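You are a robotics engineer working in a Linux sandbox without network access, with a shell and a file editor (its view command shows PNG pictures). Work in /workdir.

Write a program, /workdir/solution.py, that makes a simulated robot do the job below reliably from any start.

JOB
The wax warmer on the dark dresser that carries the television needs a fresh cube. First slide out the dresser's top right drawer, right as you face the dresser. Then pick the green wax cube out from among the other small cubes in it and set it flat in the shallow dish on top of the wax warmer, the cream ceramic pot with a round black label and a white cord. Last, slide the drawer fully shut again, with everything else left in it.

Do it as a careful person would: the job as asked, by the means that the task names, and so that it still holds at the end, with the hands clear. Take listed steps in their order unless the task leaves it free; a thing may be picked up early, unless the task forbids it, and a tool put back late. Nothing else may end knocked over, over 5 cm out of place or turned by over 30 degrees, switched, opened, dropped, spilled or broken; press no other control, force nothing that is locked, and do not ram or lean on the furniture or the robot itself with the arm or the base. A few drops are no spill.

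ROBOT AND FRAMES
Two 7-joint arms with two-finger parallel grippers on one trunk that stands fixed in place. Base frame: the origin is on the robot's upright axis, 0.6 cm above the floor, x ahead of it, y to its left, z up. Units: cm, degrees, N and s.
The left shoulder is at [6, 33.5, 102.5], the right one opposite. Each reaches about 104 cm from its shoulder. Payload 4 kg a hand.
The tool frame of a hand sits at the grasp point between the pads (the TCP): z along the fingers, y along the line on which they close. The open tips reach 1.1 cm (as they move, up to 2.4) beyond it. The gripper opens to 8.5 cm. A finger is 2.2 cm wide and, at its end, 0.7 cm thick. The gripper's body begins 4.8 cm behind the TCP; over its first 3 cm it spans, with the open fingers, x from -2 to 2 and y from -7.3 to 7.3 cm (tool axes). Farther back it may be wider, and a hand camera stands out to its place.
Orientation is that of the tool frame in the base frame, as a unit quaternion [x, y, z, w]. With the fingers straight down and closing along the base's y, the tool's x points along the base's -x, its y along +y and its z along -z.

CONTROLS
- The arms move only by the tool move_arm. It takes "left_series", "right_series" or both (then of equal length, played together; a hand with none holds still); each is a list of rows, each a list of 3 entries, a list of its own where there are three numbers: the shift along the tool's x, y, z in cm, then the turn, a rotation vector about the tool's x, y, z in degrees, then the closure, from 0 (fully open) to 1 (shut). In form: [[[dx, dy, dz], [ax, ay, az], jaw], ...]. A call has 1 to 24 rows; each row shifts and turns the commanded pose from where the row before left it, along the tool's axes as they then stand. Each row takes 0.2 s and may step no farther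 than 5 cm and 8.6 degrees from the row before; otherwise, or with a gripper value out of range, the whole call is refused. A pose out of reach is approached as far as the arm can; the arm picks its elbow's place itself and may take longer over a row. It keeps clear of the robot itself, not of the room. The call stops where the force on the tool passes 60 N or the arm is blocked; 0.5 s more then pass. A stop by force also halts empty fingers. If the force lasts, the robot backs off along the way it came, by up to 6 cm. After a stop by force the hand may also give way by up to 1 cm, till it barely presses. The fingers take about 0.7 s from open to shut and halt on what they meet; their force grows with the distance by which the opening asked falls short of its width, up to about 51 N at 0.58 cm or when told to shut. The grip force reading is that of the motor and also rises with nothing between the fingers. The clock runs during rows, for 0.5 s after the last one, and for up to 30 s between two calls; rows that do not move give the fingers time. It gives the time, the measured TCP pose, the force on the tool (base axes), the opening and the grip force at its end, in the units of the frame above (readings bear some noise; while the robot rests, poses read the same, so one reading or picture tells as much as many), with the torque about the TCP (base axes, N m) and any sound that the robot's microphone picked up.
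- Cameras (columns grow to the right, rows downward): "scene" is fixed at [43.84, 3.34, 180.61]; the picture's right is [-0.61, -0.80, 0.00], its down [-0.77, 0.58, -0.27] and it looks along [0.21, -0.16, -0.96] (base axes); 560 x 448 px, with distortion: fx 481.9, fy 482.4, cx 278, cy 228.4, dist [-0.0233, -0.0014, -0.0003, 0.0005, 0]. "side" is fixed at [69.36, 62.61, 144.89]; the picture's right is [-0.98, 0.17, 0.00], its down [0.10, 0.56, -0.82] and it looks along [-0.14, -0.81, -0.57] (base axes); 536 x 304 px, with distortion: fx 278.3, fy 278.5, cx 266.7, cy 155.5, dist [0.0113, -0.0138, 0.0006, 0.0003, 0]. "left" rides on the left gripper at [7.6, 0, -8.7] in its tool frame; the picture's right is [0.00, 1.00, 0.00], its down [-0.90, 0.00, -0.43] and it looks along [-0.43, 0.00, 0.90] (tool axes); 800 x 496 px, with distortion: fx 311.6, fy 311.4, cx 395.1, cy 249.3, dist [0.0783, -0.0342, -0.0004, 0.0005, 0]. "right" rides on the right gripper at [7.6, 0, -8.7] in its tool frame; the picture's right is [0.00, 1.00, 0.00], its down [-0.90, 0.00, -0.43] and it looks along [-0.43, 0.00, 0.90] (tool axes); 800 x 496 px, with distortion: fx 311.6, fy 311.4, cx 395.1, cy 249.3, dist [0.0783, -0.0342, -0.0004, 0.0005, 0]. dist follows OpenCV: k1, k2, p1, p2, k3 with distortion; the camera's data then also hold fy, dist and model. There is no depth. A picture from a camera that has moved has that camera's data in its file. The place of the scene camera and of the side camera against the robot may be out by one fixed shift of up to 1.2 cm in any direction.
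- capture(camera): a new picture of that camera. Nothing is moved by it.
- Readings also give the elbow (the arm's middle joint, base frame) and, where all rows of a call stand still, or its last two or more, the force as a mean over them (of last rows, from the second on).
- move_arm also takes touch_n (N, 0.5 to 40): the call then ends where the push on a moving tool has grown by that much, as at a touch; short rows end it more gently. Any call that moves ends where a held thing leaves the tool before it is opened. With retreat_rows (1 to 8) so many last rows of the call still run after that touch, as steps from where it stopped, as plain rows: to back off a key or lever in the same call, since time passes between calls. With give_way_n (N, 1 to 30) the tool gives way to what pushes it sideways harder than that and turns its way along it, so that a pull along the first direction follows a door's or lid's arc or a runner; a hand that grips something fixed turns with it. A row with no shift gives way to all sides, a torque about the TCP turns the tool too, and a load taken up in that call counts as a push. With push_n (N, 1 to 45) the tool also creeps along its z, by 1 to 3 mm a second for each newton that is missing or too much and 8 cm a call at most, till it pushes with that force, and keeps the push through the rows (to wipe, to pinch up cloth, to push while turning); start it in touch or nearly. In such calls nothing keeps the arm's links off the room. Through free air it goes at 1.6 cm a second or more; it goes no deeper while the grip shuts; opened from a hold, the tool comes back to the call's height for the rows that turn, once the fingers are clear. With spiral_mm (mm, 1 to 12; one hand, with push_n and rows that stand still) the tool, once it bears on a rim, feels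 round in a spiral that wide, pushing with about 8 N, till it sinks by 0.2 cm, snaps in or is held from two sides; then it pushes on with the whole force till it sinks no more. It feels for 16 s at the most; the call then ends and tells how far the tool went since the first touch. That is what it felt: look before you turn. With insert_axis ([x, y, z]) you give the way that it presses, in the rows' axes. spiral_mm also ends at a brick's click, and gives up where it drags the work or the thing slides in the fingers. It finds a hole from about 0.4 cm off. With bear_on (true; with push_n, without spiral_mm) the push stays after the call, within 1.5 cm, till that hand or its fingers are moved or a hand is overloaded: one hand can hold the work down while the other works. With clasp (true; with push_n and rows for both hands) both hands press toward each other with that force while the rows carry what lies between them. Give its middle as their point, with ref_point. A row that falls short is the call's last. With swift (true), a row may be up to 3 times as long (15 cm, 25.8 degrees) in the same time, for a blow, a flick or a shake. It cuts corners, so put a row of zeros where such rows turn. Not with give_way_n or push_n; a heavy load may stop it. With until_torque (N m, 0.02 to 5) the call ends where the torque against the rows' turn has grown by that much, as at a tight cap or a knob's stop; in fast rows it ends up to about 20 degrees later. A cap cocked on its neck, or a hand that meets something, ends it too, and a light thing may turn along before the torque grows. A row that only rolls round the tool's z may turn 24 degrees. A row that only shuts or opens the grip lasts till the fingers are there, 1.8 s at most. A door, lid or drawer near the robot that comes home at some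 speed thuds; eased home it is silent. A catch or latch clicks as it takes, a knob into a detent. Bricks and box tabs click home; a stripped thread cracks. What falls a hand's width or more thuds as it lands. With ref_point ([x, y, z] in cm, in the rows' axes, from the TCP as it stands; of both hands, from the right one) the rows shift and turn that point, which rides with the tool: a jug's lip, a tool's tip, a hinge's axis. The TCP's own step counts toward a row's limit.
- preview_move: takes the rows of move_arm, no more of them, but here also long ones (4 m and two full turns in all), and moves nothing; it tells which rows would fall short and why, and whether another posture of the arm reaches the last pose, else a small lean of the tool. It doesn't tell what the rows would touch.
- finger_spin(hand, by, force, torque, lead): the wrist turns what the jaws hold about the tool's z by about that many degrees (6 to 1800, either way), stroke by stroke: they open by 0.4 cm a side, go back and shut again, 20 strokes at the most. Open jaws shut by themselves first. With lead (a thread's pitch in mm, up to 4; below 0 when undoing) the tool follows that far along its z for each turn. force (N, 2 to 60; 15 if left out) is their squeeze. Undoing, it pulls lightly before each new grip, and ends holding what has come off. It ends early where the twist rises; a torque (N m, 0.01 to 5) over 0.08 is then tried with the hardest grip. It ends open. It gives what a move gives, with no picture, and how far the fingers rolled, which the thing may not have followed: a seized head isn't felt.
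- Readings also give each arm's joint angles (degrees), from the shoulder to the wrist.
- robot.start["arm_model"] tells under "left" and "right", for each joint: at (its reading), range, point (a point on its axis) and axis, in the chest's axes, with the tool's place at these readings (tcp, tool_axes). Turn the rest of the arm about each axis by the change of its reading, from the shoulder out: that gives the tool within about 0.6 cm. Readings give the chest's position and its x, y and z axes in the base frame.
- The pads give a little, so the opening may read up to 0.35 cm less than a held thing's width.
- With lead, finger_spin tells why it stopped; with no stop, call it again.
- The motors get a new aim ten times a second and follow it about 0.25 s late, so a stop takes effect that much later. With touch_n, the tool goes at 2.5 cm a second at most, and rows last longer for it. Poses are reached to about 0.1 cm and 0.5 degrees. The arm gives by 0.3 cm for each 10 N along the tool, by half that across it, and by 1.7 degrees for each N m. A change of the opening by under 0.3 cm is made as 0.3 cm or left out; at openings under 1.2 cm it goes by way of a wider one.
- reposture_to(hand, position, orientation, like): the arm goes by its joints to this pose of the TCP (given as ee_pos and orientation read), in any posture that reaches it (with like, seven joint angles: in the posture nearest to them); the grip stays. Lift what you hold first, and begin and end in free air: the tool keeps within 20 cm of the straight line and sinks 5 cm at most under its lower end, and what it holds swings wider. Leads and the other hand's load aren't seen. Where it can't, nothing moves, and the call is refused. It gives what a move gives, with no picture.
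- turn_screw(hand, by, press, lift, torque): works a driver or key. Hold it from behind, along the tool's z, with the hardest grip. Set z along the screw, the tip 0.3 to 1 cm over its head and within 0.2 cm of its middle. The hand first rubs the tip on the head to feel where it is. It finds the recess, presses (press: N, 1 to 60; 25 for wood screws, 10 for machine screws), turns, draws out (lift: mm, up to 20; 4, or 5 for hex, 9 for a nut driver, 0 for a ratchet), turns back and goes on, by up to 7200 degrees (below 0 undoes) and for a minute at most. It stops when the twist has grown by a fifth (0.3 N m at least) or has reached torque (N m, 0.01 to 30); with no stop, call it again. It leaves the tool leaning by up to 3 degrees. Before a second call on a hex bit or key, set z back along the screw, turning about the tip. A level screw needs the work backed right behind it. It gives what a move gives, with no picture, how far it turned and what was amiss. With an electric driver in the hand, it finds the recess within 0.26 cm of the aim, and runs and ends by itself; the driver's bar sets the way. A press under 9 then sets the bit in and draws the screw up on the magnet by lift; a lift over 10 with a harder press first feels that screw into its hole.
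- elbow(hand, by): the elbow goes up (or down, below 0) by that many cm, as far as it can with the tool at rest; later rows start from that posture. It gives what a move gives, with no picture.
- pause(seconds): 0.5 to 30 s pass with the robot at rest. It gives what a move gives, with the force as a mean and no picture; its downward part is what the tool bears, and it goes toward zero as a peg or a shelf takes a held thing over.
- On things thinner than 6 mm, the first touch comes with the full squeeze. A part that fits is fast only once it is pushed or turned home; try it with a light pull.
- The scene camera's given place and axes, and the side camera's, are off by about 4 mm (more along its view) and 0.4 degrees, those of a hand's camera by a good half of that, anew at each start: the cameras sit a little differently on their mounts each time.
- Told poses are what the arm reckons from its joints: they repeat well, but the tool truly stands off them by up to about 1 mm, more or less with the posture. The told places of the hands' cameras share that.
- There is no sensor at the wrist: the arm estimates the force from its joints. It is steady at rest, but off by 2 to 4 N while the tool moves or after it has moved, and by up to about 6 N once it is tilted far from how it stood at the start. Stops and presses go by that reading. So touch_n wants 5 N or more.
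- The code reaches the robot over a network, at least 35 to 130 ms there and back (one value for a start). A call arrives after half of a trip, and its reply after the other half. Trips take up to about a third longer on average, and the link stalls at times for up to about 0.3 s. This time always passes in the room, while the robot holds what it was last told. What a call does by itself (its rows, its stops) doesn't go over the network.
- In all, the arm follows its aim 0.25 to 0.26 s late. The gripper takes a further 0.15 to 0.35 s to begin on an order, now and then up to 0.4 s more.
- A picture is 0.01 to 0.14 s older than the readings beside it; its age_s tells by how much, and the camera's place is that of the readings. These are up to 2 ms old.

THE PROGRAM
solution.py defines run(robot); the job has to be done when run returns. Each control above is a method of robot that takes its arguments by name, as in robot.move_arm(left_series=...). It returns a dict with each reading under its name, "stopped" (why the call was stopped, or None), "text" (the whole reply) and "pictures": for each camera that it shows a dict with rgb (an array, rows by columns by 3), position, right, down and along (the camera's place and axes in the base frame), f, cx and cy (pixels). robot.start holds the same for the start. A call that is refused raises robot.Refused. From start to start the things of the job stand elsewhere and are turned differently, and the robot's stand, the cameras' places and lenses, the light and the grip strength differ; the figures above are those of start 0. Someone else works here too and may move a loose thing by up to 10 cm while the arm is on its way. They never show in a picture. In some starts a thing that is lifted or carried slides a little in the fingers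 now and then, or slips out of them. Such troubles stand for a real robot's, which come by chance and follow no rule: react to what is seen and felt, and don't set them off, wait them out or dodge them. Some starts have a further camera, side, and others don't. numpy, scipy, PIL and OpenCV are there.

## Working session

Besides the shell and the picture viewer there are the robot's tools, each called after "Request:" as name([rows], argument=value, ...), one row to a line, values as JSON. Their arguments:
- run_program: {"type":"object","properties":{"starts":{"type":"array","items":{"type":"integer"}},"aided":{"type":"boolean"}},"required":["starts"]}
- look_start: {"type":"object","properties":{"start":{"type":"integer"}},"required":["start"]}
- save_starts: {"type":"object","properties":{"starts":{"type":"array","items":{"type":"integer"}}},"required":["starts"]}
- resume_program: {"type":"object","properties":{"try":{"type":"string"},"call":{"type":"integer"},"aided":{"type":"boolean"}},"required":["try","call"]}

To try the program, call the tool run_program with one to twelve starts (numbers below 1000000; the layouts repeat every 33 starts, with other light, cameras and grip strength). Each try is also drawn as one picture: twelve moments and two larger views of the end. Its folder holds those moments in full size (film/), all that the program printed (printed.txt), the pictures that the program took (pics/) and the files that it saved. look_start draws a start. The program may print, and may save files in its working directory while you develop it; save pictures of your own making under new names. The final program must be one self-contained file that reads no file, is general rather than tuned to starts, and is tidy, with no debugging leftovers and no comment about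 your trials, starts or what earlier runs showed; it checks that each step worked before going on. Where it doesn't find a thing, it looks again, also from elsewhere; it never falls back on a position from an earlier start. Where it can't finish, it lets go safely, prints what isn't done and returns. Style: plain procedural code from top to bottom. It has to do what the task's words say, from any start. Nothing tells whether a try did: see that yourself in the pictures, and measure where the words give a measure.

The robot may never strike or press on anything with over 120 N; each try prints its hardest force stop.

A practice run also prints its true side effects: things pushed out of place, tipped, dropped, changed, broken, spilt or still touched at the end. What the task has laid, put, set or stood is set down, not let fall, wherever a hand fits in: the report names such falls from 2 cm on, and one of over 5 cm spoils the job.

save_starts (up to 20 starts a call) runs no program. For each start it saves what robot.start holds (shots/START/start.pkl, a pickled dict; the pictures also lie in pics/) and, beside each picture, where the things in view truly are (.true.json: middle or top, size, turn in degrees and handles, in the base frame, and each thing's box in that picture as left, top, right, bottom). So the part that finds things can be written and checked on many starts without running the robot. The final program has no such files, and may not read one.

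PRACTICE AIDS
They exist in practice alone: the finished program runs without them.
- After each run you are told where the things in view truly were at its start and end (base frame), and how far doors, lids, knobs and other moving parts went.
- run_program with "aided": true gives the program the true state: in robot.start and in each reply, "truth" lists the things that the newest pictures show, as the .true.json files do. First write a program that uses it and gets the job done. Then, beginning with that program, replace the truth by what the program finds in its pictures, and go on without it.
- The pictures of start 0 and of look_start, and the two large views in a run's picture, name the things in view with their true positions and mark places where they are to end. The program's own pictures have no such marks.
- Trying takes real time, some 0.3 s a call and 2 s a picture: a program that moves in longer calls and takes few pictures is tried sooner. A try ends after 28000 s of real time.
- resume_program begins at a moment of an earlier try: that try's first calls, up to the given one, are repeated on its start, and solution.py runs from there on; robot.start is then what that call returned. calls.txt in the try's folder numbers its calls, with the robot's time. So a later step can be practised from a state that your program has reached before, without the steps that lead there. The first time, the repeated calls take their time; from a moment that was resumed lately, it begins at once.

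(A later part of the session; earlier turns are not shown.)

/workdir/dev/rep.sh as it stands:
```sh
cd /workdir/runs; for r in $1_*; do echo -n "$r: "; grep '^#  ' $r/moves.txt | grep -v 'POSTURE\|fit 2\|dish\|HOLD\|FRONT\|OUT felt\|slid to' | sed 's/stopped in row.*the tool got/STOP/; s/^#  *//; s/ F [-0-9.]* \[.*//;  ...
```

View /workdir/runs/017_start17/film.png

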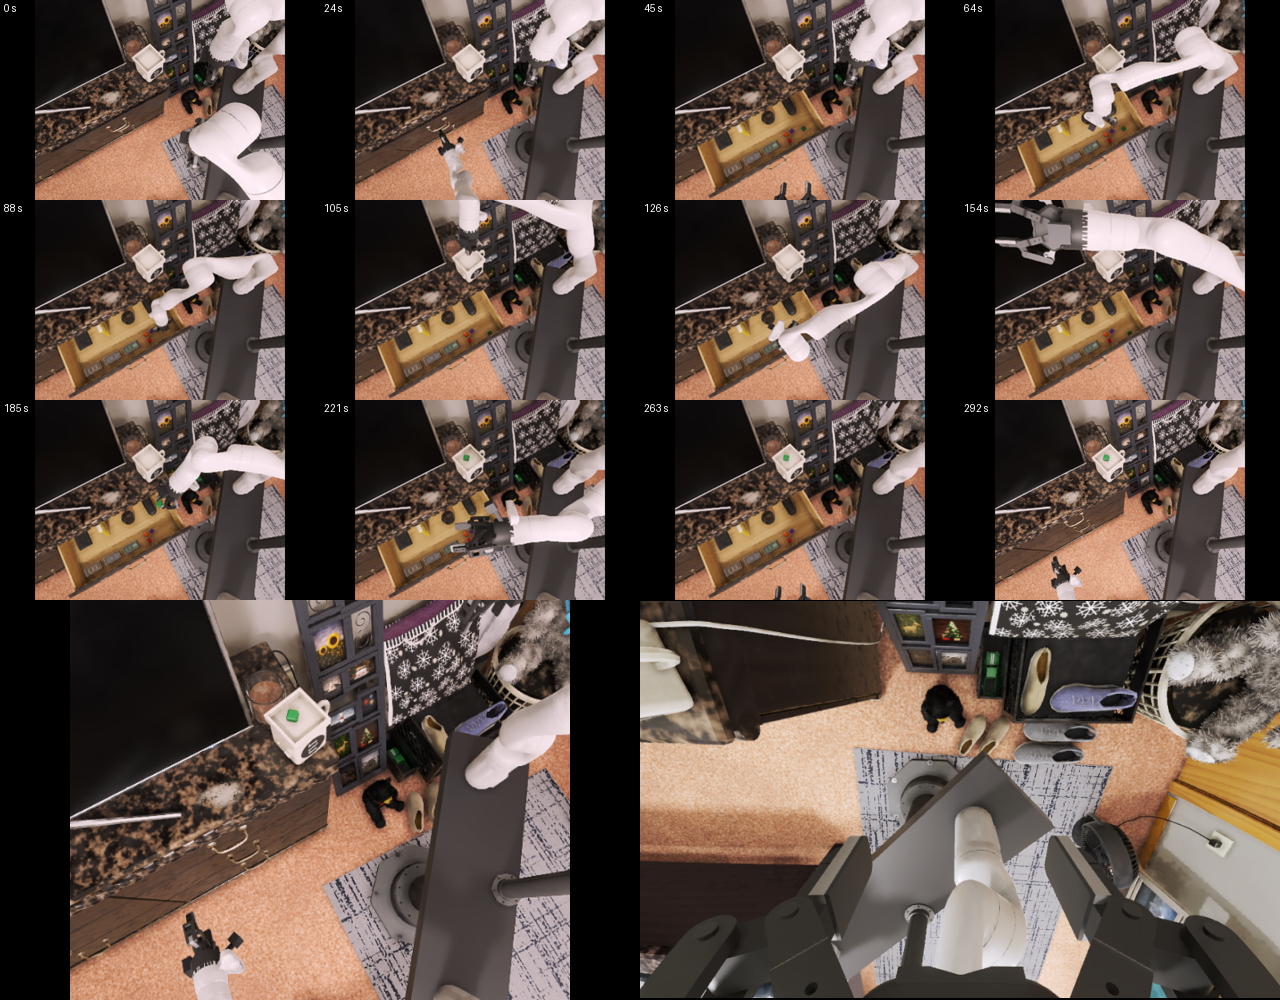

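```bash
cd /workdir/runs/017_start17; awk '/REFUSED/{f=1} f' moves.txt | sed 's/stopped in row.*the tool got/STOP/; s/ J \[.*\] \(None\|STOP\)/ \1/' | grep -v route | cut -c1-100 | tail -32; grep -B4 REFUSED moves.txt | cut -c1-130; tail -3 calls.txt | cut -c1-100; grep -i -n refus calls.txt | cut -c1-300; ls pics | tail -4
```

```text
   picture 19
  245.6 right [ 54.59 -18.57 115.44] F [-1.2, -1.1, 1.7] w 8.53 0.0 None []
  249.3 right [ 53.99 -18.39 115.5 ] F [-0.1, -0.8, 3.1] w 8.53 0.0 None []
   picture 20
#    fit 2 ['0.100', '0.296'] 0.040 [ 62.07 -24.3  102.22   1.23   2.62   1.78]
# CUBE [ 29.72 -12.8   34.32] -42  err [ 0.09 -0.19 -5.48] -4 tilt 177 [-0.57 -1.45  0.22]
# The green cube lies in the dish.
  251.9 right [ 51.41 -25.33 126.39] F [-2.0, -1.8, 1.1] w 8.53 0.1 None []
  255.2 right [ 39.04 -38.97 126.11] F [0.4, -1.9, 1.3] w 8.53 0.1 None []
  258.6 right [ 25.96 -47.28 118.48] F [0.9, -1.4, 2.8] w 8.53 0.1 None []
  259.3 left [ 34.01  41.33 118.54] F [-0.6, 0.2, -1.8] w 8.53 0.0 None []
  262.7 left [ 45.83  29.62 111.64] F [-0.1, 3.0, -1.1] w 8.53 0.0 None []
  266.1 left [54.07 32.43 80.1 ] F [1.2, 0.6, -1.7] w 8.53 0.1 None []
   picture 21
#    OUT felt 28.80 seen 28.80 match 0.81 28.86
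  267.9 left [52.42 29.84 70.76] F [1.1, 0.8, -2.9] w 3.4 0.1 None []
  270.4 left [55.26 26.73 68.02] F [-0.7, 1.1, -2.9] w 3.4 0.1 None []
  272.0 left [55.17 26.93 67.67] F [-0.8, 2.4, -4.4] w 1.24 92.9 None []
  277.2 left [72.82  8.07 67.66] F [-10.2, 15.3, -4.9] w 1.24 92.8 None []
  281.5 left [74.91  5.86 67.67] F [-1.0, 4.4, -1.5] w 1.24 92.2 STOP []
#    slid to 0.16 STOP [-2.26  3.91 -1.5 ]
  282.8 left [74.93  5.81 67.65] F [0.3, 0.6, -1.6] w 3.43 0.0 None []
  286.0 left [73.53 11.41 80.15] F [0.5, 1.0, -3.5] w 3.43 0.0 None []
  287.5 left [73.58 11.34 80.17] F [0.7, 0.0, -2.5] w 8.48 0.0 None []
  288.9 left [71.44 13.68 71.19] F [-0.7, 0.3, -3.0] w 8.48 0.0 None []
   picture 22
  290.5 left [65.36 18.85 76.16] F [1.2, 0.9, -2.3] w 8.48 0.2 None []
   picture 23
  292.3 left [74.98 29.11 79.98] F [1.1, 1.0, -2.9] w 8.48 0.0 None []
   picture 24
#    SHUT True [ 75.05   5.46  67.94 132.84   0.19] 28.86
# The drawer is shut.
# PLAN right True 22.7 camside -153 -25 [ 300.      0.      6.7     3.03    4.68    2.61 -160.    -25.  ]
  143.4 right [ 26.02 -47.31 118.47] F [0.7, -0.3, 3.1] w 4.64 0.0 J [94.0, 13.2, 147.8, 89.8, -6.9, 101.3, 8.1] None []
   route 3 4 4.7
  146.3 right [ 24.7  -53.52 138.16] F [-1.8, -1.2, 1.6] w 4.64 0.1 J [110.6, 21.5, 153.4, 71.3, 18.3, 93.8, 37.1] None []
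#    REFUSED
132 290.6 s capture
133 292.3 s move_arm
134 292.4 s capture
164_left.json
164_left.png
167_left.json
167_left.png
```

```bash
cd /workdir/dev; cat mk.sh; wc -l p_*.py; cat p_head.py p_move.py p_job.py
```

```text
cd /workdir/dev
cat p_head.py p_handle.py p_room.py p_arm.py p_move.py p_cube.py p_warm.py p_plan.py p_job.py p_dbg.py > sol.py
  173 p_arm.py
  146 p_cube.py
   47 p_dbg.py
   86 p_handle.py
  110 p_head.py
  351 p_job.py
  141 p_move.py
  147 p_plan.py
   39 p_room.py
   19 p_sab.py
   62 p_warm.py
 1321 total
"""Open the dresser's top right drawer, set its green wax cube in the warmer's dish, shut the drawer.

Units are cm, degrees and N. "Drawer axes" are (right, out, up) as seen facing the dresser.
Everything is found with the two hand cameras, and heights are confirmed by touch.
"""
from itertools import combinations, islice, product

import cv2
import numpy as np
from scipy.ndimage import map_coordinates, median_filter
from scipy.optimize import least_squares
from scipy.spatial.transform import Rotation

UP = np.array([0.0, 0.0, 1.0])
OTHER_HAND = {"left": "right", "right": "left"}
readings = {}   # the robot's newest readings
openings = {}   # the opening last asked of each hand


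class Trouble(Exception):
    """A step can't be done."""


# ---------------------------------------------------------------- geometry and cameras

def unit(v):
    v = np.asarray(v, float)
    return v / np.linalg.norm(v, axis=-1, keepdims=True)


def heading(yaw):
    """Level unit vector(s) at that angle from the base's x."""
    a = np.radians(yaw)
    return np.stack([np.cos(a), np.sin(a), np.zeros_like(a)], -1)


def bearing(v):
    return np.degrees(np.arctan2(v[1], v[0]))


def wrap(angle, period=360.0):
    return (angle + period / 2) % period - period / 2


def facing(yaw):
    """Rows right, out, up of an upright thing whose front looks along that heading."""
    out = heading(yaw)
    return np.stack([heading(yaw + 90.0), out, np.broadcast_to(UP, out.shape)], -2)


def camera_axes(pic):
    return np.array([pic["right"], pic["down"], pic["along"]], float)


def project(pic, points):
    """Pixels of base-frame points, and the pixels per cm there. Points out of sight land far outside."""
    c = (np.asarray(points, float) - pic["position"]) @ camera_axes(pic).T
    depth = np.maximum(c[..., 2], 1e-3)
    x, y = c[..., 0] / depth, c[..., 1] / depth
    k1, k2, p1, p2, k3 = pic["dist"]
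    r2 = np.minimum(x * x + y * y, 2.5)
    gain = 1 + r2 * (k1 + r2 * (k2 + r2 * k3))
    u = pic["f"] * (x * gain + 2 * p1 * x * y + p2 * (r2 + 2 * x * x)) + pic["cx"]
    v = pic["fy"] * (y * gain + 2 * p2 * x * y + p1 * (r2 + 2 * y * y)) + pic["cy"]
    return np.clip(np.stack([u, v], -1), -1e4, 1e4), pic["f"] / depth


def rays(pic, pixels):
    pixels = np.asarray(pixels, float)
    lens = np.array([[pic["f"], 0, pic["cx"]], [0, pic["fy"], pic["cy"]], [0, 0, 1]])
    flat = cv2.undistortPoints(pixels.reshape(-1, 1, 2), lens, np.asarray(pic["dist"], float)).reshape(-1, 2)
    return unit(np.c_[flat, np.ones(len(flat))] @ camera_axes(pic)).reshape(pixels.shape[:-1] + (3,))


def at_height(pic, pixels, z):
    """Where the rays through those pixels cross the level z."""
    d = rays(pic, pixels)
    return pic["position"] + d * ((z - pic["position"][2]) / d[..., 2])[..., None]


def to_level(pics, point, z, within):
    """The shift along the line of sight that brings a point to the level z if it seems that near to it, or none."""
    sight = point - np.mean([pic["position"] for pic in pics], 0)
    return sight * (z - point[2]) / sight[2] * (abs(z - point[2]) < within)


def sample(image, pixels, outside=0.0):
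    return map_coordinates(image, [pixels[..., 1], pixels[..., 0]], order=1, cval=outside)


def grey(pic):
    return cv2.GaussianBlur(pic["rgb"].astype(np.float32) @ np.float32([0.35, 0.5, 0.15]), (0, 0), 0.7)


def disc(size):
    return cv2.getStructuringElement(cv2.MORPH_ELLIPSE, (int(size) | 1, int(size) | 1))


def climb(score, start, spread, rounds=14, crowd=160):
    """Maximises a score over batches of parameter vectors by narrowing a random cloud."""
    rng = np.random.default_rng(0)
    best = np.array(start, float)
    mean, cov = best, np.diag(np.square(spread))
    for _ in range(rounds):
        cloud = np.vstack([best, mean, rng.multivariate_normal(mean, cov, crowd)])
        scores = score(cloud)
        elite = cloud[np.argsort(-scores)[:crowd // 8]]
        best, offsets = elite[0], elite - mean
        mean, cov = elite.mean(0), 0.25 * cov + 0.75 * offsets.T @ offsets / len(elite)
    return best, scores.max()


# ---------------------------------------------------------------- moving the arms

FULL_OPENING = 8.5
CAMERA_PLACE = np.array([7.6, 0.0, -8.7])
VIEW_TILT = 14.0    # what is looked at lies this far from the fingers' direction, so that it shows above them


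def tcp(hand):
    return np.array(readings[hand + "_ee_pos"], float)


def tool_axes(hand):
    return Rotation.from_quat(readings[hand + "_orientation"]).as_matrix()


def force(hand):
    return np.array(readings[hand + "_force"], float)


def closure(hand):
    return float(np.clip(1 - openings[hand] / FULL_OPENING, 0, 1))


def play(robot, hand, rows, **options):
    """Plays rows in as few calls as it takes. Returns why they were stopped, or None."""
    for first in range(0, len(rows), 24):
        readings.update(robot.move_arm(**{hand + "_series": rows[first:first + 24]}, **options))
        trace(hand)  #DBG
        if readings["stopped"]:
            return readings["stopped"]
    return None


def glide(robot, hand, *poses, step=3.0, **options):
    """Moves the tool in straight lines through the poses. Returns why it was stopped, or None."""
    poses = ((tcp(hand), tool_axes(hand)),) + poses
    rows = []
    for start, end in zip(poses, poses[1:]):
        steps = poses_between(start, end, step, 7.0)
        for (position, axes), (next_position, next_axes) in zip(steps, steps[1:]):
            spin = Rotation.from_matrix(axes.T @ next_axes).as_rotvec(degrees=True)
            rows.append([((next_position - position) @ axes).tolist(), spin.tolist(), closure(hand)])
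    return play(robot, hand, rows, **options)


def move(robot, hand, *poses, step=3.0):
    """A glide through free air, which has to arrive."""
    stopped = glide(robot, hand, *poses, step=step)
    if stopped or np.linalg.norm(tcp(hand) - poses[-1][0]) > 2.0:
        raise Trouble("the " + hand + " hand didn't get where it should: " + str(stopped or "out of reach"))


def swing(robot, room, hand, pose, joints):
    """Takes the arm through free air to a pose and posture, in joint steps short enough to keep to a clear route."""
    for attempt in range(6):
        route = next(islice(routes(room, hand, np.array(readings[hand + "_joint angles"]), joints), attempt, None), None)
        if route is None:
            break
        stops = [q for a, b in zip(route, route[1:]) for q in np.linspace(a, b, 2 + int(np.abs(b - a).max() / 70))[1:]]
        tlog('   route', len(route), len(stops), '%.1f' % swing_gap(room, hand, route))  #DBG
        try:
            for q in stops:
                position, axes = pose if q is stops[-1] else arm_at(hand, q)[1:]
                readings.update(robot.reposture_to(hand=hand, position=position.tolist(), like=q.tolist(),
                                                   orientation=Rotation.from_matrix(axes).as_quat().tolist()))
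                trace(hand, np.array(readings[hand + "_joint angles"]) - q)  #DBG
                if readings["stopped"]:
                    raise Trouble("the " + hand + " arm was stopped on its way: " + str(readings["stopped"]))
            return
        except robot.Refused:
            print('   REFUSED')  #DBG
            continue
    raise Trouble("no clear way for the " + hand + " arm")


def set_opening(robot, hand, opening):
    openings[hand] = opening
    play(robot, hand, [[[0, 0, 0], [0, 0, 0], closure(hand)]])
    return readings[hand + "_grip_width"]


def look(robot, hand):
    """A picture from that hand's camera; "hidden" marks the pixels that its own fingers may cover."""
    reply = robot.capture(camera=hand)
    keep(reply, hand)  #DBG
    return with_fingers(reply["pictures"][hand], tcp(hand), tool_axes(hand), readings[hand + "_grip_width"])


def with_fingers(pic, position, axes, opening):
    hidden = np.zeros(pic["rgb"].shape[:2], np.uint8)
    half, reach = opening / 2, 2.4 - 1.3 * (opening / FULL_OPENING) ** 2
    for side in (1, -1):
        for part in (((-1.2, 1.2), (half, half + 1.1), (-3.0, reach)), ((-1.5, 1.5), (half, half + 3.5), (-5.0, reach - 4))):
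            pixels, _ = project(pic, position + box_surface(*part) * [1, side, 1] @ axes.T)
            cv2.fillConvexPoly(hidden, cv2.convexHull(pixels.astype(np.int32)), 1)
    hidden[[0, -1]] = hidden[:, [0, -1]] = 1
    return dict(pic, hidden=cv2.dilate(hidden, disc(13)).astype(np.float32))


def view_pose(eye, target, camera_side):
    """The tool pose that puts the hand's camera at eye, looking at target."""
    axes = aim(target - eye, camera_side) @ turn("y", VIEW_TILT)
    return eye - axes @ CAMERA_PLACE, axes


def easiest_view(room, hand, eye, target):
    """(Cost, pose, joints) for the roll about the line of sight that suits the arm best."""
    best = np.inf, None, None
    for roll in range(0, 360, 30):
        pose = view_pose(eye, target, aim(target - eye, room["axes"][0] + UP / 100) @ heading(roll))
        cost, joints = posture(room, hand, [pose])
        if cost < np.inf and swing_gap(room, hand, [joints, joints]) > 3:
            cost += np.abs(joints - readings[hand + "_joint angles"]).sum() / 200
            if cost < best[0]:
                best = cost, pose, joints
    return best


def look_from(robot, room, hand, eye, target):
    """A picture of target from eye, or None if the arm can't get there."""
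    _, pose, joints = easiest_view(room, hand, eye, target)
    if pose is None:
        return None
    swing(robot, room, hand, pose, joints)
    return look(robot, hand)


def park(robot, room, hand):
    """Takes an idle arm back to its own side of the robot."""
    options = []
    for place in ((28, 8, 16), (20, 14, 16), (28, 0, 22), (20, 0, 26)):
        for yaw in range(0, 360, 45):
            pose = SHOULDERS[hand] + np.array(place) * [1, np.sign(SHOULDERS[hand][1]), 1], aim(-UP, heading(yaw))
            cost, joints = posture(room, hand, [pose])
            if cost < np.inf and swing_gap(room, hand, [joints, joints]) > 5:
                options.append((cost + np.abs(joints - readings[hand + "_joint angles"]).sum() / 200, pose, joints))
        if options:
            swing(robot, room, hand, *min(options, key=lambda option: option[0])[1:])
            return


# ---------------------------------------------------------------- sliding the drawer

BAR_OPENING = 3.4
FULLY_OUT = 29.0
# Places of the hand from the bar (towards the camera's side, out, up) and how steeply it points there.
HANDLE_LOOKS = ((-16, 17, 12, 35), (-2, 16, 8, 30), (-3, 8, 3, 30))
BEFORE_BAR, ABOVE_BAR, AT_BAR = (0, 4.3, 2.5, 30), (-3, 5, 12, 35), (0, 0, 0, 30)


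def handle_pose(room, hold, place, out):
    """The tool pose at that place from the bar when the drawer is that far out. The fingers close above and below it."""
    aside, away, up, pitch = place
    fingers = -np.cos(np.radians(pitch)) * room["axes"][1] - np.sin(np.radians(pitch)) * UP
    axes = aim(fingers, hold["side"] * room["axes"][0]) @ turn("y", hold["slant"])
    return spot(room, hold["side"] * aside, out + away, up) - 0.5 * axes[:, 2], axes


def handle_run(room, hold):
    """The poses that the hand goes through from the first look at the handle to leaving it, fully out."""
    return ([handle_pose(room, hold, place, room["out"]) for place in HANDLE_LOOKS]
            + [handle_pose(room, hold, AT_BAR, out) for out in (0.0, FULLY_OUT / 2, FULLY_OUT)]
            + [handle_pose(room, hold, place, FULLY_OUT) for place in (BEFORE_BAR, ABOVE_BAR)])


def choose_hold(room):
    """The hand, and its turn about the bar, that can best work the drawer all the way."""
    options = []
    for hand, side, slant in product(OTHER_HAND, (1, -1), (0, 20, -20, 35, -35)):
        hold = {"hand": hand, "side": side, "slant": slant}
        poses = handle_run(room, hold)
        cost, joints = posture(room, hand, poses)
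        if min(box_gap(BODY, position + HAND_POINTS @ axes.T) for position, axes in poses) > 2:
            options.append((cost + abs(slant) / 7, dict(hold, joints=joints)))
    cost, hold = min(options, key=lambda option: option[0], default=(np.inf, None))
    print('   HOLD', cost, hold)  #DBG
    if cost == np.inf:
        raise Trouble("neither hand reaches the drawer's handle")
    return hold


def search_front(robot):
    """Rough pose of the top right handle; where the first pictures don't show it, the hands turn to look about."""
    pics = [robot.start["pictures"][hand] for hand in OTHER_HAND]
    front = find_front(pics)
    for hand, (yaw, tilt) in product(OTHER_HAND, ((0, 25), (35, 15), (-35, 15), (0, -15))):
        if front is not None:
            break
        start = tcp(hand), tool_axes(hand)
        glide(robot, hand, (start[0], turn("z", yaw) @ turn("y", -tilt) @ start[1]))
        front = find_front(pics + [look(robot, hand)])
        glide(robot, hand, start)
    if front is None:
        raise Trouble("the dresser's top right drawer is not to be seen")
    return front


def inspect_front(robot, room, hold, places):
    """The handle's exact pose from pictures taken at those places, or None."""
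    pics = []
    for place in places:
        move(robot, hold["hand"], handle_pose(room, hold, place, room["out"]))
        pics.append(look(robot, hold["hand"]))
    return fit_front(pics, np.r_[spot(room, 0, room["out"], 0), bearing(room["axes"][1]), room["out"]])


def measure_drawer(robot, room, hand):
    """Takes how far the drawer is out from a picture of its handle, if that shows it."""
    pic = look(robot, hand)
    outs = np.arange(-1.0, FULLY_OUT + 2, 0.1)
    bars = np.array([spot(room, 0, out, up) for up in (0, -0.4, 0.4) for out in outs])
    mask = brass(pic, np.linalg.norm(spot(room, 0, room["out"], 0) - pic["position"]))
    matches = bail_match(pic, mask, bars, np.full(len(bars), bearing(room["axes"][1])), 0.5).reshape(3, -1).mean(0)
    print('   OUT felt %.2f seen %.2f match %.2f' % (room["out"], outs[matches > 0.9 * matches.max()].mean(), matches.max()), true_out())  #DBG
    if matches.max() > 0.4:
        set_drawer(room, outs[matches > 0.9 * matches.max()].mean())


def slide_drawer(robot, room, hold, end, press):
    """Takes the handle, eases the drawer towards that end till it stops there, and lets go. Returns whether it stopped."""
    hand, way = hold["hand"], np.sign(end - FULLY_OUT / 2)
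    openings[hand] = BAR_OPENING
    move(robot, hand, handle_pose(room, hold, BEFORE_BAR, room["out"]))
    met = glide(robot, hand, handle_pose(room, hold, AT_BAR, room["out"]), step=0.5, touch_n=15)
    stopped = False
    if not met and 0.8 < set_opening(robot, hand, 0.0) < 1.8:
        if way * (end - room["out"]) < 2.5 or not glide(robot, hand, handle_pose(room, hold, AT_BAR, end - 2 * way), step=1.2):
            for _ in range(3):
                glide(robot, hand, handle_pose(room, hold, AT_BAR, end + 2 * way), step=0.25, touch_n=press)
                out = in_drawer_axes(room, tcp(hand) + 0.5 * tool_axes(hand)[:, 2])[1]
                stopped = bool(readings["stopped"]) and way * (end - out) < 0.7 and readings[hand + "_grip_width"] > 0.8
                print('   slid to %.2f' % out, readings["stopped"], room["axes"] @ force(hand))  #DBG
                if stopped or not readings["stopped"]:
                    break
        set_drawer(room, np.clip(in_drawer_axes(room, tcp(hand) + 0.5 * tool_axes(hand)[:, 2])[1], 0, FULLY_OUT))
    set_opening(robot, hand, BAR_OPENING)
    move(robot, hand, *(handle_pose(room, hold, place, room["out"]) for place in (BEFORE_BAR, ABOVE_BAR)), step=2.0)
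    set_opening(robot, hand, FULL_OPENING)
    return stopped


def find_drawer(robot):
    """The room about the drawer as seen from near by, and the hold for its handle; that hand ends before the handle."""
    room = build_room(search_front(robot))
    hold = choose_hold(room)
    swing(robot, room, hold["hand"], handle_pose(room, hold, HANDLE_LOOKS[0], room["out"]), hold["joints"])
    for places in (HANDLE_LOOKS, ((-8, 12, 14, 35), (-8, 20, 6, 25), (-5, 11, 4, 30))):
        front = inspect_front(robot, room, hold, places)
        if front is not None:
            return build_room(front), hold
    raise Trouble("the drawer's handle doesn't show where it seemed to be")


def open_drawer(robot, room, hold):
    """Slides the drawer out, and notes in the hold the posture in which the arm left the handle."""
    for _ in range(3):
        slide_drawer(robot, room, hold, FULLY_OUT, 12)
        hold["joints"] = np.array(readings[hold["hand"] + "_joint angles"])
        measure_drawer(robot, room, hold["hand"])
        if room["out"] > FULLY_OUT - 2.5:
            return
    raise Trouble("the drawer doesn't come out")


def shut_drawer(robot, room, hold):
    hand = hold["hand"]
    set_opening(robot, hand, FULL_OPENING)
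    swing(robot, room, hand, handle_pose(room, hold, ABOVE_BAR, room["out"]), hold["joints"])
    measure_drawer(robot, room, hand)
    for press in (18, 25, 32):
        stopped = slide_drawer(robot, room, hold, 0.0, press)
        front = inspect_front(robot, room, hold, HANDLE_LOOKS[::-1])
        print('   SHUT', stopped, front, true_out())  #DBG
        if stopped and (front is None or front[4] < 0.5):
            return
        measure_drawer(robot, room, hand)
    raise Trouble("the drawer doesn't go fully home")


# ---------------------------------------------------------------- moving the cube

# Places for the camera and what it looks at, in drawer axes.
DRAWER_VIEWS = (((26, 14, 35), (21, 12, -7)), ((9, 14, 35), (13, 12, -7)))
TOP_VIEWS = (((36, 12, 52), (30, -10, 30)), ((22, 16, 50), (24, -10, 28)),
             ((8, 14, 48), (8, -10, 25)), ((28, 2, 58), (22, -10, 25)))
MORE_DRAWER_VIEWS = (((18, 8, 36), (18, 18, -7)), ((20, 22, 32), (18, -2, -7)), ((4, 22, 32), (0, -2, -7)),
                     ((-4, 12, 36), (-18, 12, -7)), ((-14, 18, 34), (-22, 8, -7)))
NOT_GRIPPED, SLIPPED, NO_DISH = "the cube wasn't gripped", "the cube slipped out", "the dish wasn't reached"


def views_at(room, views):
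    return [(spot(room, *eye), spot(room, *target)) for eye, target in views]


def views_of(room, point):
    """Places to look from at a cube near that point."""
    right, out, up = in_drawer_axes(room, point)
    out, up = (out + np.clip(13 - out, -8, 12), 32) if up < TOP_HEIGHT - 8 else (out + 8, max(up + 21, 52))
    return [(spot(room, right + a, out + b, up), point) for a, b in ((7, 0), (-7, 1), (0, -4), (0, 6))]


def pictures(robot, room, hand, views):
    """Yields the growing list of pictures as the hand goes to each of the views that it can reach."""
    pics = []
    set_opening(robot, hand, FULL_OPENING)
    for eye, target in views:
        pic = look_from(robot, room, hand, eye, target)
        if pic is not None:
            pics.append(pic)
            if len(pics) >= 2:
                yield pics


def locate_warmer(robot, room, hand):
    for pics in pictures(robot, room, hand, views_at(room, TOP_VIEWS)):
        warmer = find_warmer(room, pics[-3:])
        if warmer is not None:
            room["solids"]["warmer"] = warmer[:3], facing(warmer[3]), WARMER
            report_warmer(room, warmer)  #DBG
            return warmer
    raise Trouble("the wax warmer is not to be seen")


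def locate_cube(robot, room, hand, views):
    """The green cube and the pictures that show it. The search begins with those views and goes on all over."""
    for pics in pictures(robot, room, hand, views + views_at(room, DRAWER_VIEWS + MORE_DRAWER_VIEWS + TOP_VIEWS)):
        rough = spot_cube(room, pics)
        if rough is None:
            continue
        cube = fit_cube(room, pics[-2:], rough)
        if cube is not None:
            return cube, pics[-3:]
        for near_pics in pictures(robot, room, hand, views_of(room, rough)):
            nearer = spot_cube(room, near_pics)
            cube = None if nearer is None else fit_cube(room, near_pics, nearer)
            if cube is not None:
                return cube, near_pics
        pics.clear()
    raise Trouble("the green cube is not to be seen")


def holds_cube(hand):
    return 1.2 < readings[hand + "_grip_width"] < 4.5


def feel_down(robot, hand, pose):
    """Lowers the tool gently to a little below the pose. Returns how far above it something was met, or None."""
    rest = force(hand)[2]
    met = glide(robot, hand, shifted(pose, -2.5 * UP), step=0.33, touch_n=8)
    print('   feel', met, '%.2f' % (tcp(hand)[2] - pose[0][2]), 'F %.1f' % (force(hand)[2] - rest), tcp(hand) - pose[0])  #DBG
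    return tcp(hand)[2] - pose[0][2] if met else None


def rise(robot, hand, height):
    move(robot, hand, (tcp(hand) + height * UP, tool_axes(hand)), step=1.0)


def grip_cube(robot, hand, cube, plan):
    """From the hover pose, takes the cube where a last picture shows it. Returns the pose of the grip, or None."""
    change = refit_cube(look(robot, hand), cube)
    print('   refit', change)  #DBG
    if change is None or np.linalg.norm(change[0]) > 1.0 or abs(change[1]) > 12:
        return None
    pose = plan["way"][0][0] + change[0], turn("z", change[1]) @ plan["way"][0][1]
    move(robot, hand, shifted(pose, 3.5 * UP))
    met = feel_down(robot, hand, pose)
    if met is not None and met > 0.5:
        return None
    if met is not None:
        rise(robot, hand, np.clip(0.1 - met, 0.3, 0.7))
    pic = look(robot, hand)
    report_grip(hand, pose)  #DBG
    between = cube["centre"] + change[0] + UP * (tcp(hand)[2] - pose[0][2])
    if patch_at(pic, green_patches(pic), between, 1.2) is None:
        return None
    set_opening(robot, hand, 0.0)
    print('   gripped', readings[hand + "_grip_width"], readings[hand + "_finger_force"])  #DBG
    return pose if holds_cube(hand) else None


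def let_go(robot, hand, opening):
    set_opening(robot, hand, opening)
    rise(robot, hand, HOVER)


def carry_cube(robot, room, cube, plan, warmer):
    """Takes the cube and sets it in the dish. Returns what went wrong, or None; the hand ends empty and in free air."""
    hand, way, (*carry, end) = plan["hand"], plan["way"], plan["carry"]
    set_opening(robot, hand, plan["opening"])
    swing(robot, room, hand, way[2], plan["joints"])
    gripped = None if glide(robot, hand, way[1], step=0.5, touch_n=12) else grip_cube(robot, hand, cube, plan)
    if gripped is None:
        set_opening(robot, hand, plan["opening"])
        if tcp(hand)[2] < way[1][0][2]:
            move(robot, hand, way[1], step=1.0)
        move(robot, hand, way[2])
        return NOT_GRIPPED

    path, passed = [shifted(gripped, HOVER * UP), way[2]] + carry, []
    for pose in path:
        if glide(robot, hand, pose, step=2.0) or not holds_cube(hand) or np.linalg.norm(tcp(hand) - pose[0]) > 1.5:
            break
        passed.append(pose)
    in_place = len(passed) == len(path) and (not plan["to_dish"] or dish_shows(look(robot, hand), warmer))
    if in_place and feel_down(robot, hand, end) is not None and holds_cube(hand):
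        let_go(robot, hand, readings[hand + "_grip_width"] + 2 * PAD_PLAY)
        move(robot, hand, path[-2])
        return None
    if not holds_cube(hand):
        print('   LOST', len(passed), in_drawer_axes(room, tcp(hand)), readings["stopped"])  #DBG
        for pose in path[len(passed):2] + passed[len(path) - 2:][::-1]:     # out of the drawer, or back from the landing
            move(robot, hand, pose)
        return SLIPPED
    for pose in passed[::-1]:
        glide(robot, hand, pose, step=2.0)
    feel_down(robot, hand, gripped)
    let_go(robot, hand, plan["opening"])
    move(robot, hand, way[2])
    return NO_DISH


def choose_plan(robot, room, hand, cube, maps, warmer, failed_grips):
    """That hand's plan. Where it is awkward, the other hand may do better, or the cube is first laid in a free place."""
    plan = plan_carry(room, hand, cube, maps, warmer, failed_grips)
    if plan["cost"] > 12:
        park(robot, room, hand)
        place = free_place(room, cube, maps)
        second_leg = 4 + plan_carry(room, hand, place, maps, warmer, [])["cost"]
        plans = [plan, plan_carry(room, OTHER_HAND[hand], cube, maps, warmer, failed_grips)]
        for either in OTHER_HAND:
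            first_leg = plan_carry(room, either, cube, maps, warmer, failed_grips, place)
            plans.append(dict(first_leg, cost=first_leg["cost"] + second_leg))
        print('   plans', [round(p['cost'], 1) for p in plans])  #DBG
        plan = min(plans, key=lambda option: option["cost"])
    if plan["cost"] == np.inf:
        raise Trouble("the green cube can't be brought into the dish from where it lies")
    return plan


def fill_warmer(robot, room, hand):
    """Moves the cube until that hand's pictures show it lying flat in the dish, where it was set down."""
    set_down_at, failed_grips = None, []
    for tries_left in range(8, -1, -1):
        warmer = locate_warmer(robot, room, hand)
        cube, pics = locate_cube(robot, room, hand, [] if set_down_at is None else views_of(room, set_down_at))
        report_cube(room, cube, warmer)  #DBG
        if set_down_at is not None and lies_in_dish(cube, warmer):
            return
        if not tries_left:
            raise Trouble("the cube doesn't come to lie flat in the dish")
        plan = choose_plan(robot, room, hand, cube, map_things(room, pics), warmer, failed_grips)
        print('PLAN %s %s %.1f camside %.0f' % (plan['hand'], plan['to_dish'], plan['cost'], wrap(plan['yaw'] - bearing(room['axes'][1]))), plan['lean'], np.array(plan['dbg']))  #DBG
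        failure = carry_cube(robot, room, cube, plan, warmer)
        set_down_at = None if failure else plan["carry"][-1][0] - 1.5 * UP
        if failure:
            print("Looking again:", failure)
        if failure == NOT_GRIPPED:
            failed_grips.append(plan["way"][0])
        if plan["hand"] != hand:
            park(robot, room, plan["hand"])


# ---------------------------------------------------------------- the job

def run(robot):
    readings.update(robot.start)
    openings.update(left=FULL_OPENING, right=FULL_OPENING)
    debug_start(robot)  #DBG
    try:
        room, hold = find_drawer(robot)
        report_front(room)  #DBG
        open_drawer(robot, room, hold)
    except (Trouble, robot.Refused) as trouble:
        print("Not done: opening the drawer, moving the cube and shutting the drawer;", trouble)
        return

    hand = min(SHOULDERS, key=lambda side: np.linalg.norm(SHOULDERS[side] - spot(room, 28, -5, 30)))
    try:
        park(robot, room, OTHER_HAND[hand])
        fill_warmer(robot, room, hand)
        print("The green cube lies in the dish.")
    except (Trouble, robot.Refused) as trouble:
        print("Not done: setting the green cube in the dish;", trouble)

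    try:
        park(robot, room, OTHER_HAND[hold["hand"]])
        shut_drawer(robot, room, hold)
        print("The drawer is shut.")
    except (Trouble, robot.Refused) as trouble:
        print("Not done: shutting the drawer;", trouble)
```

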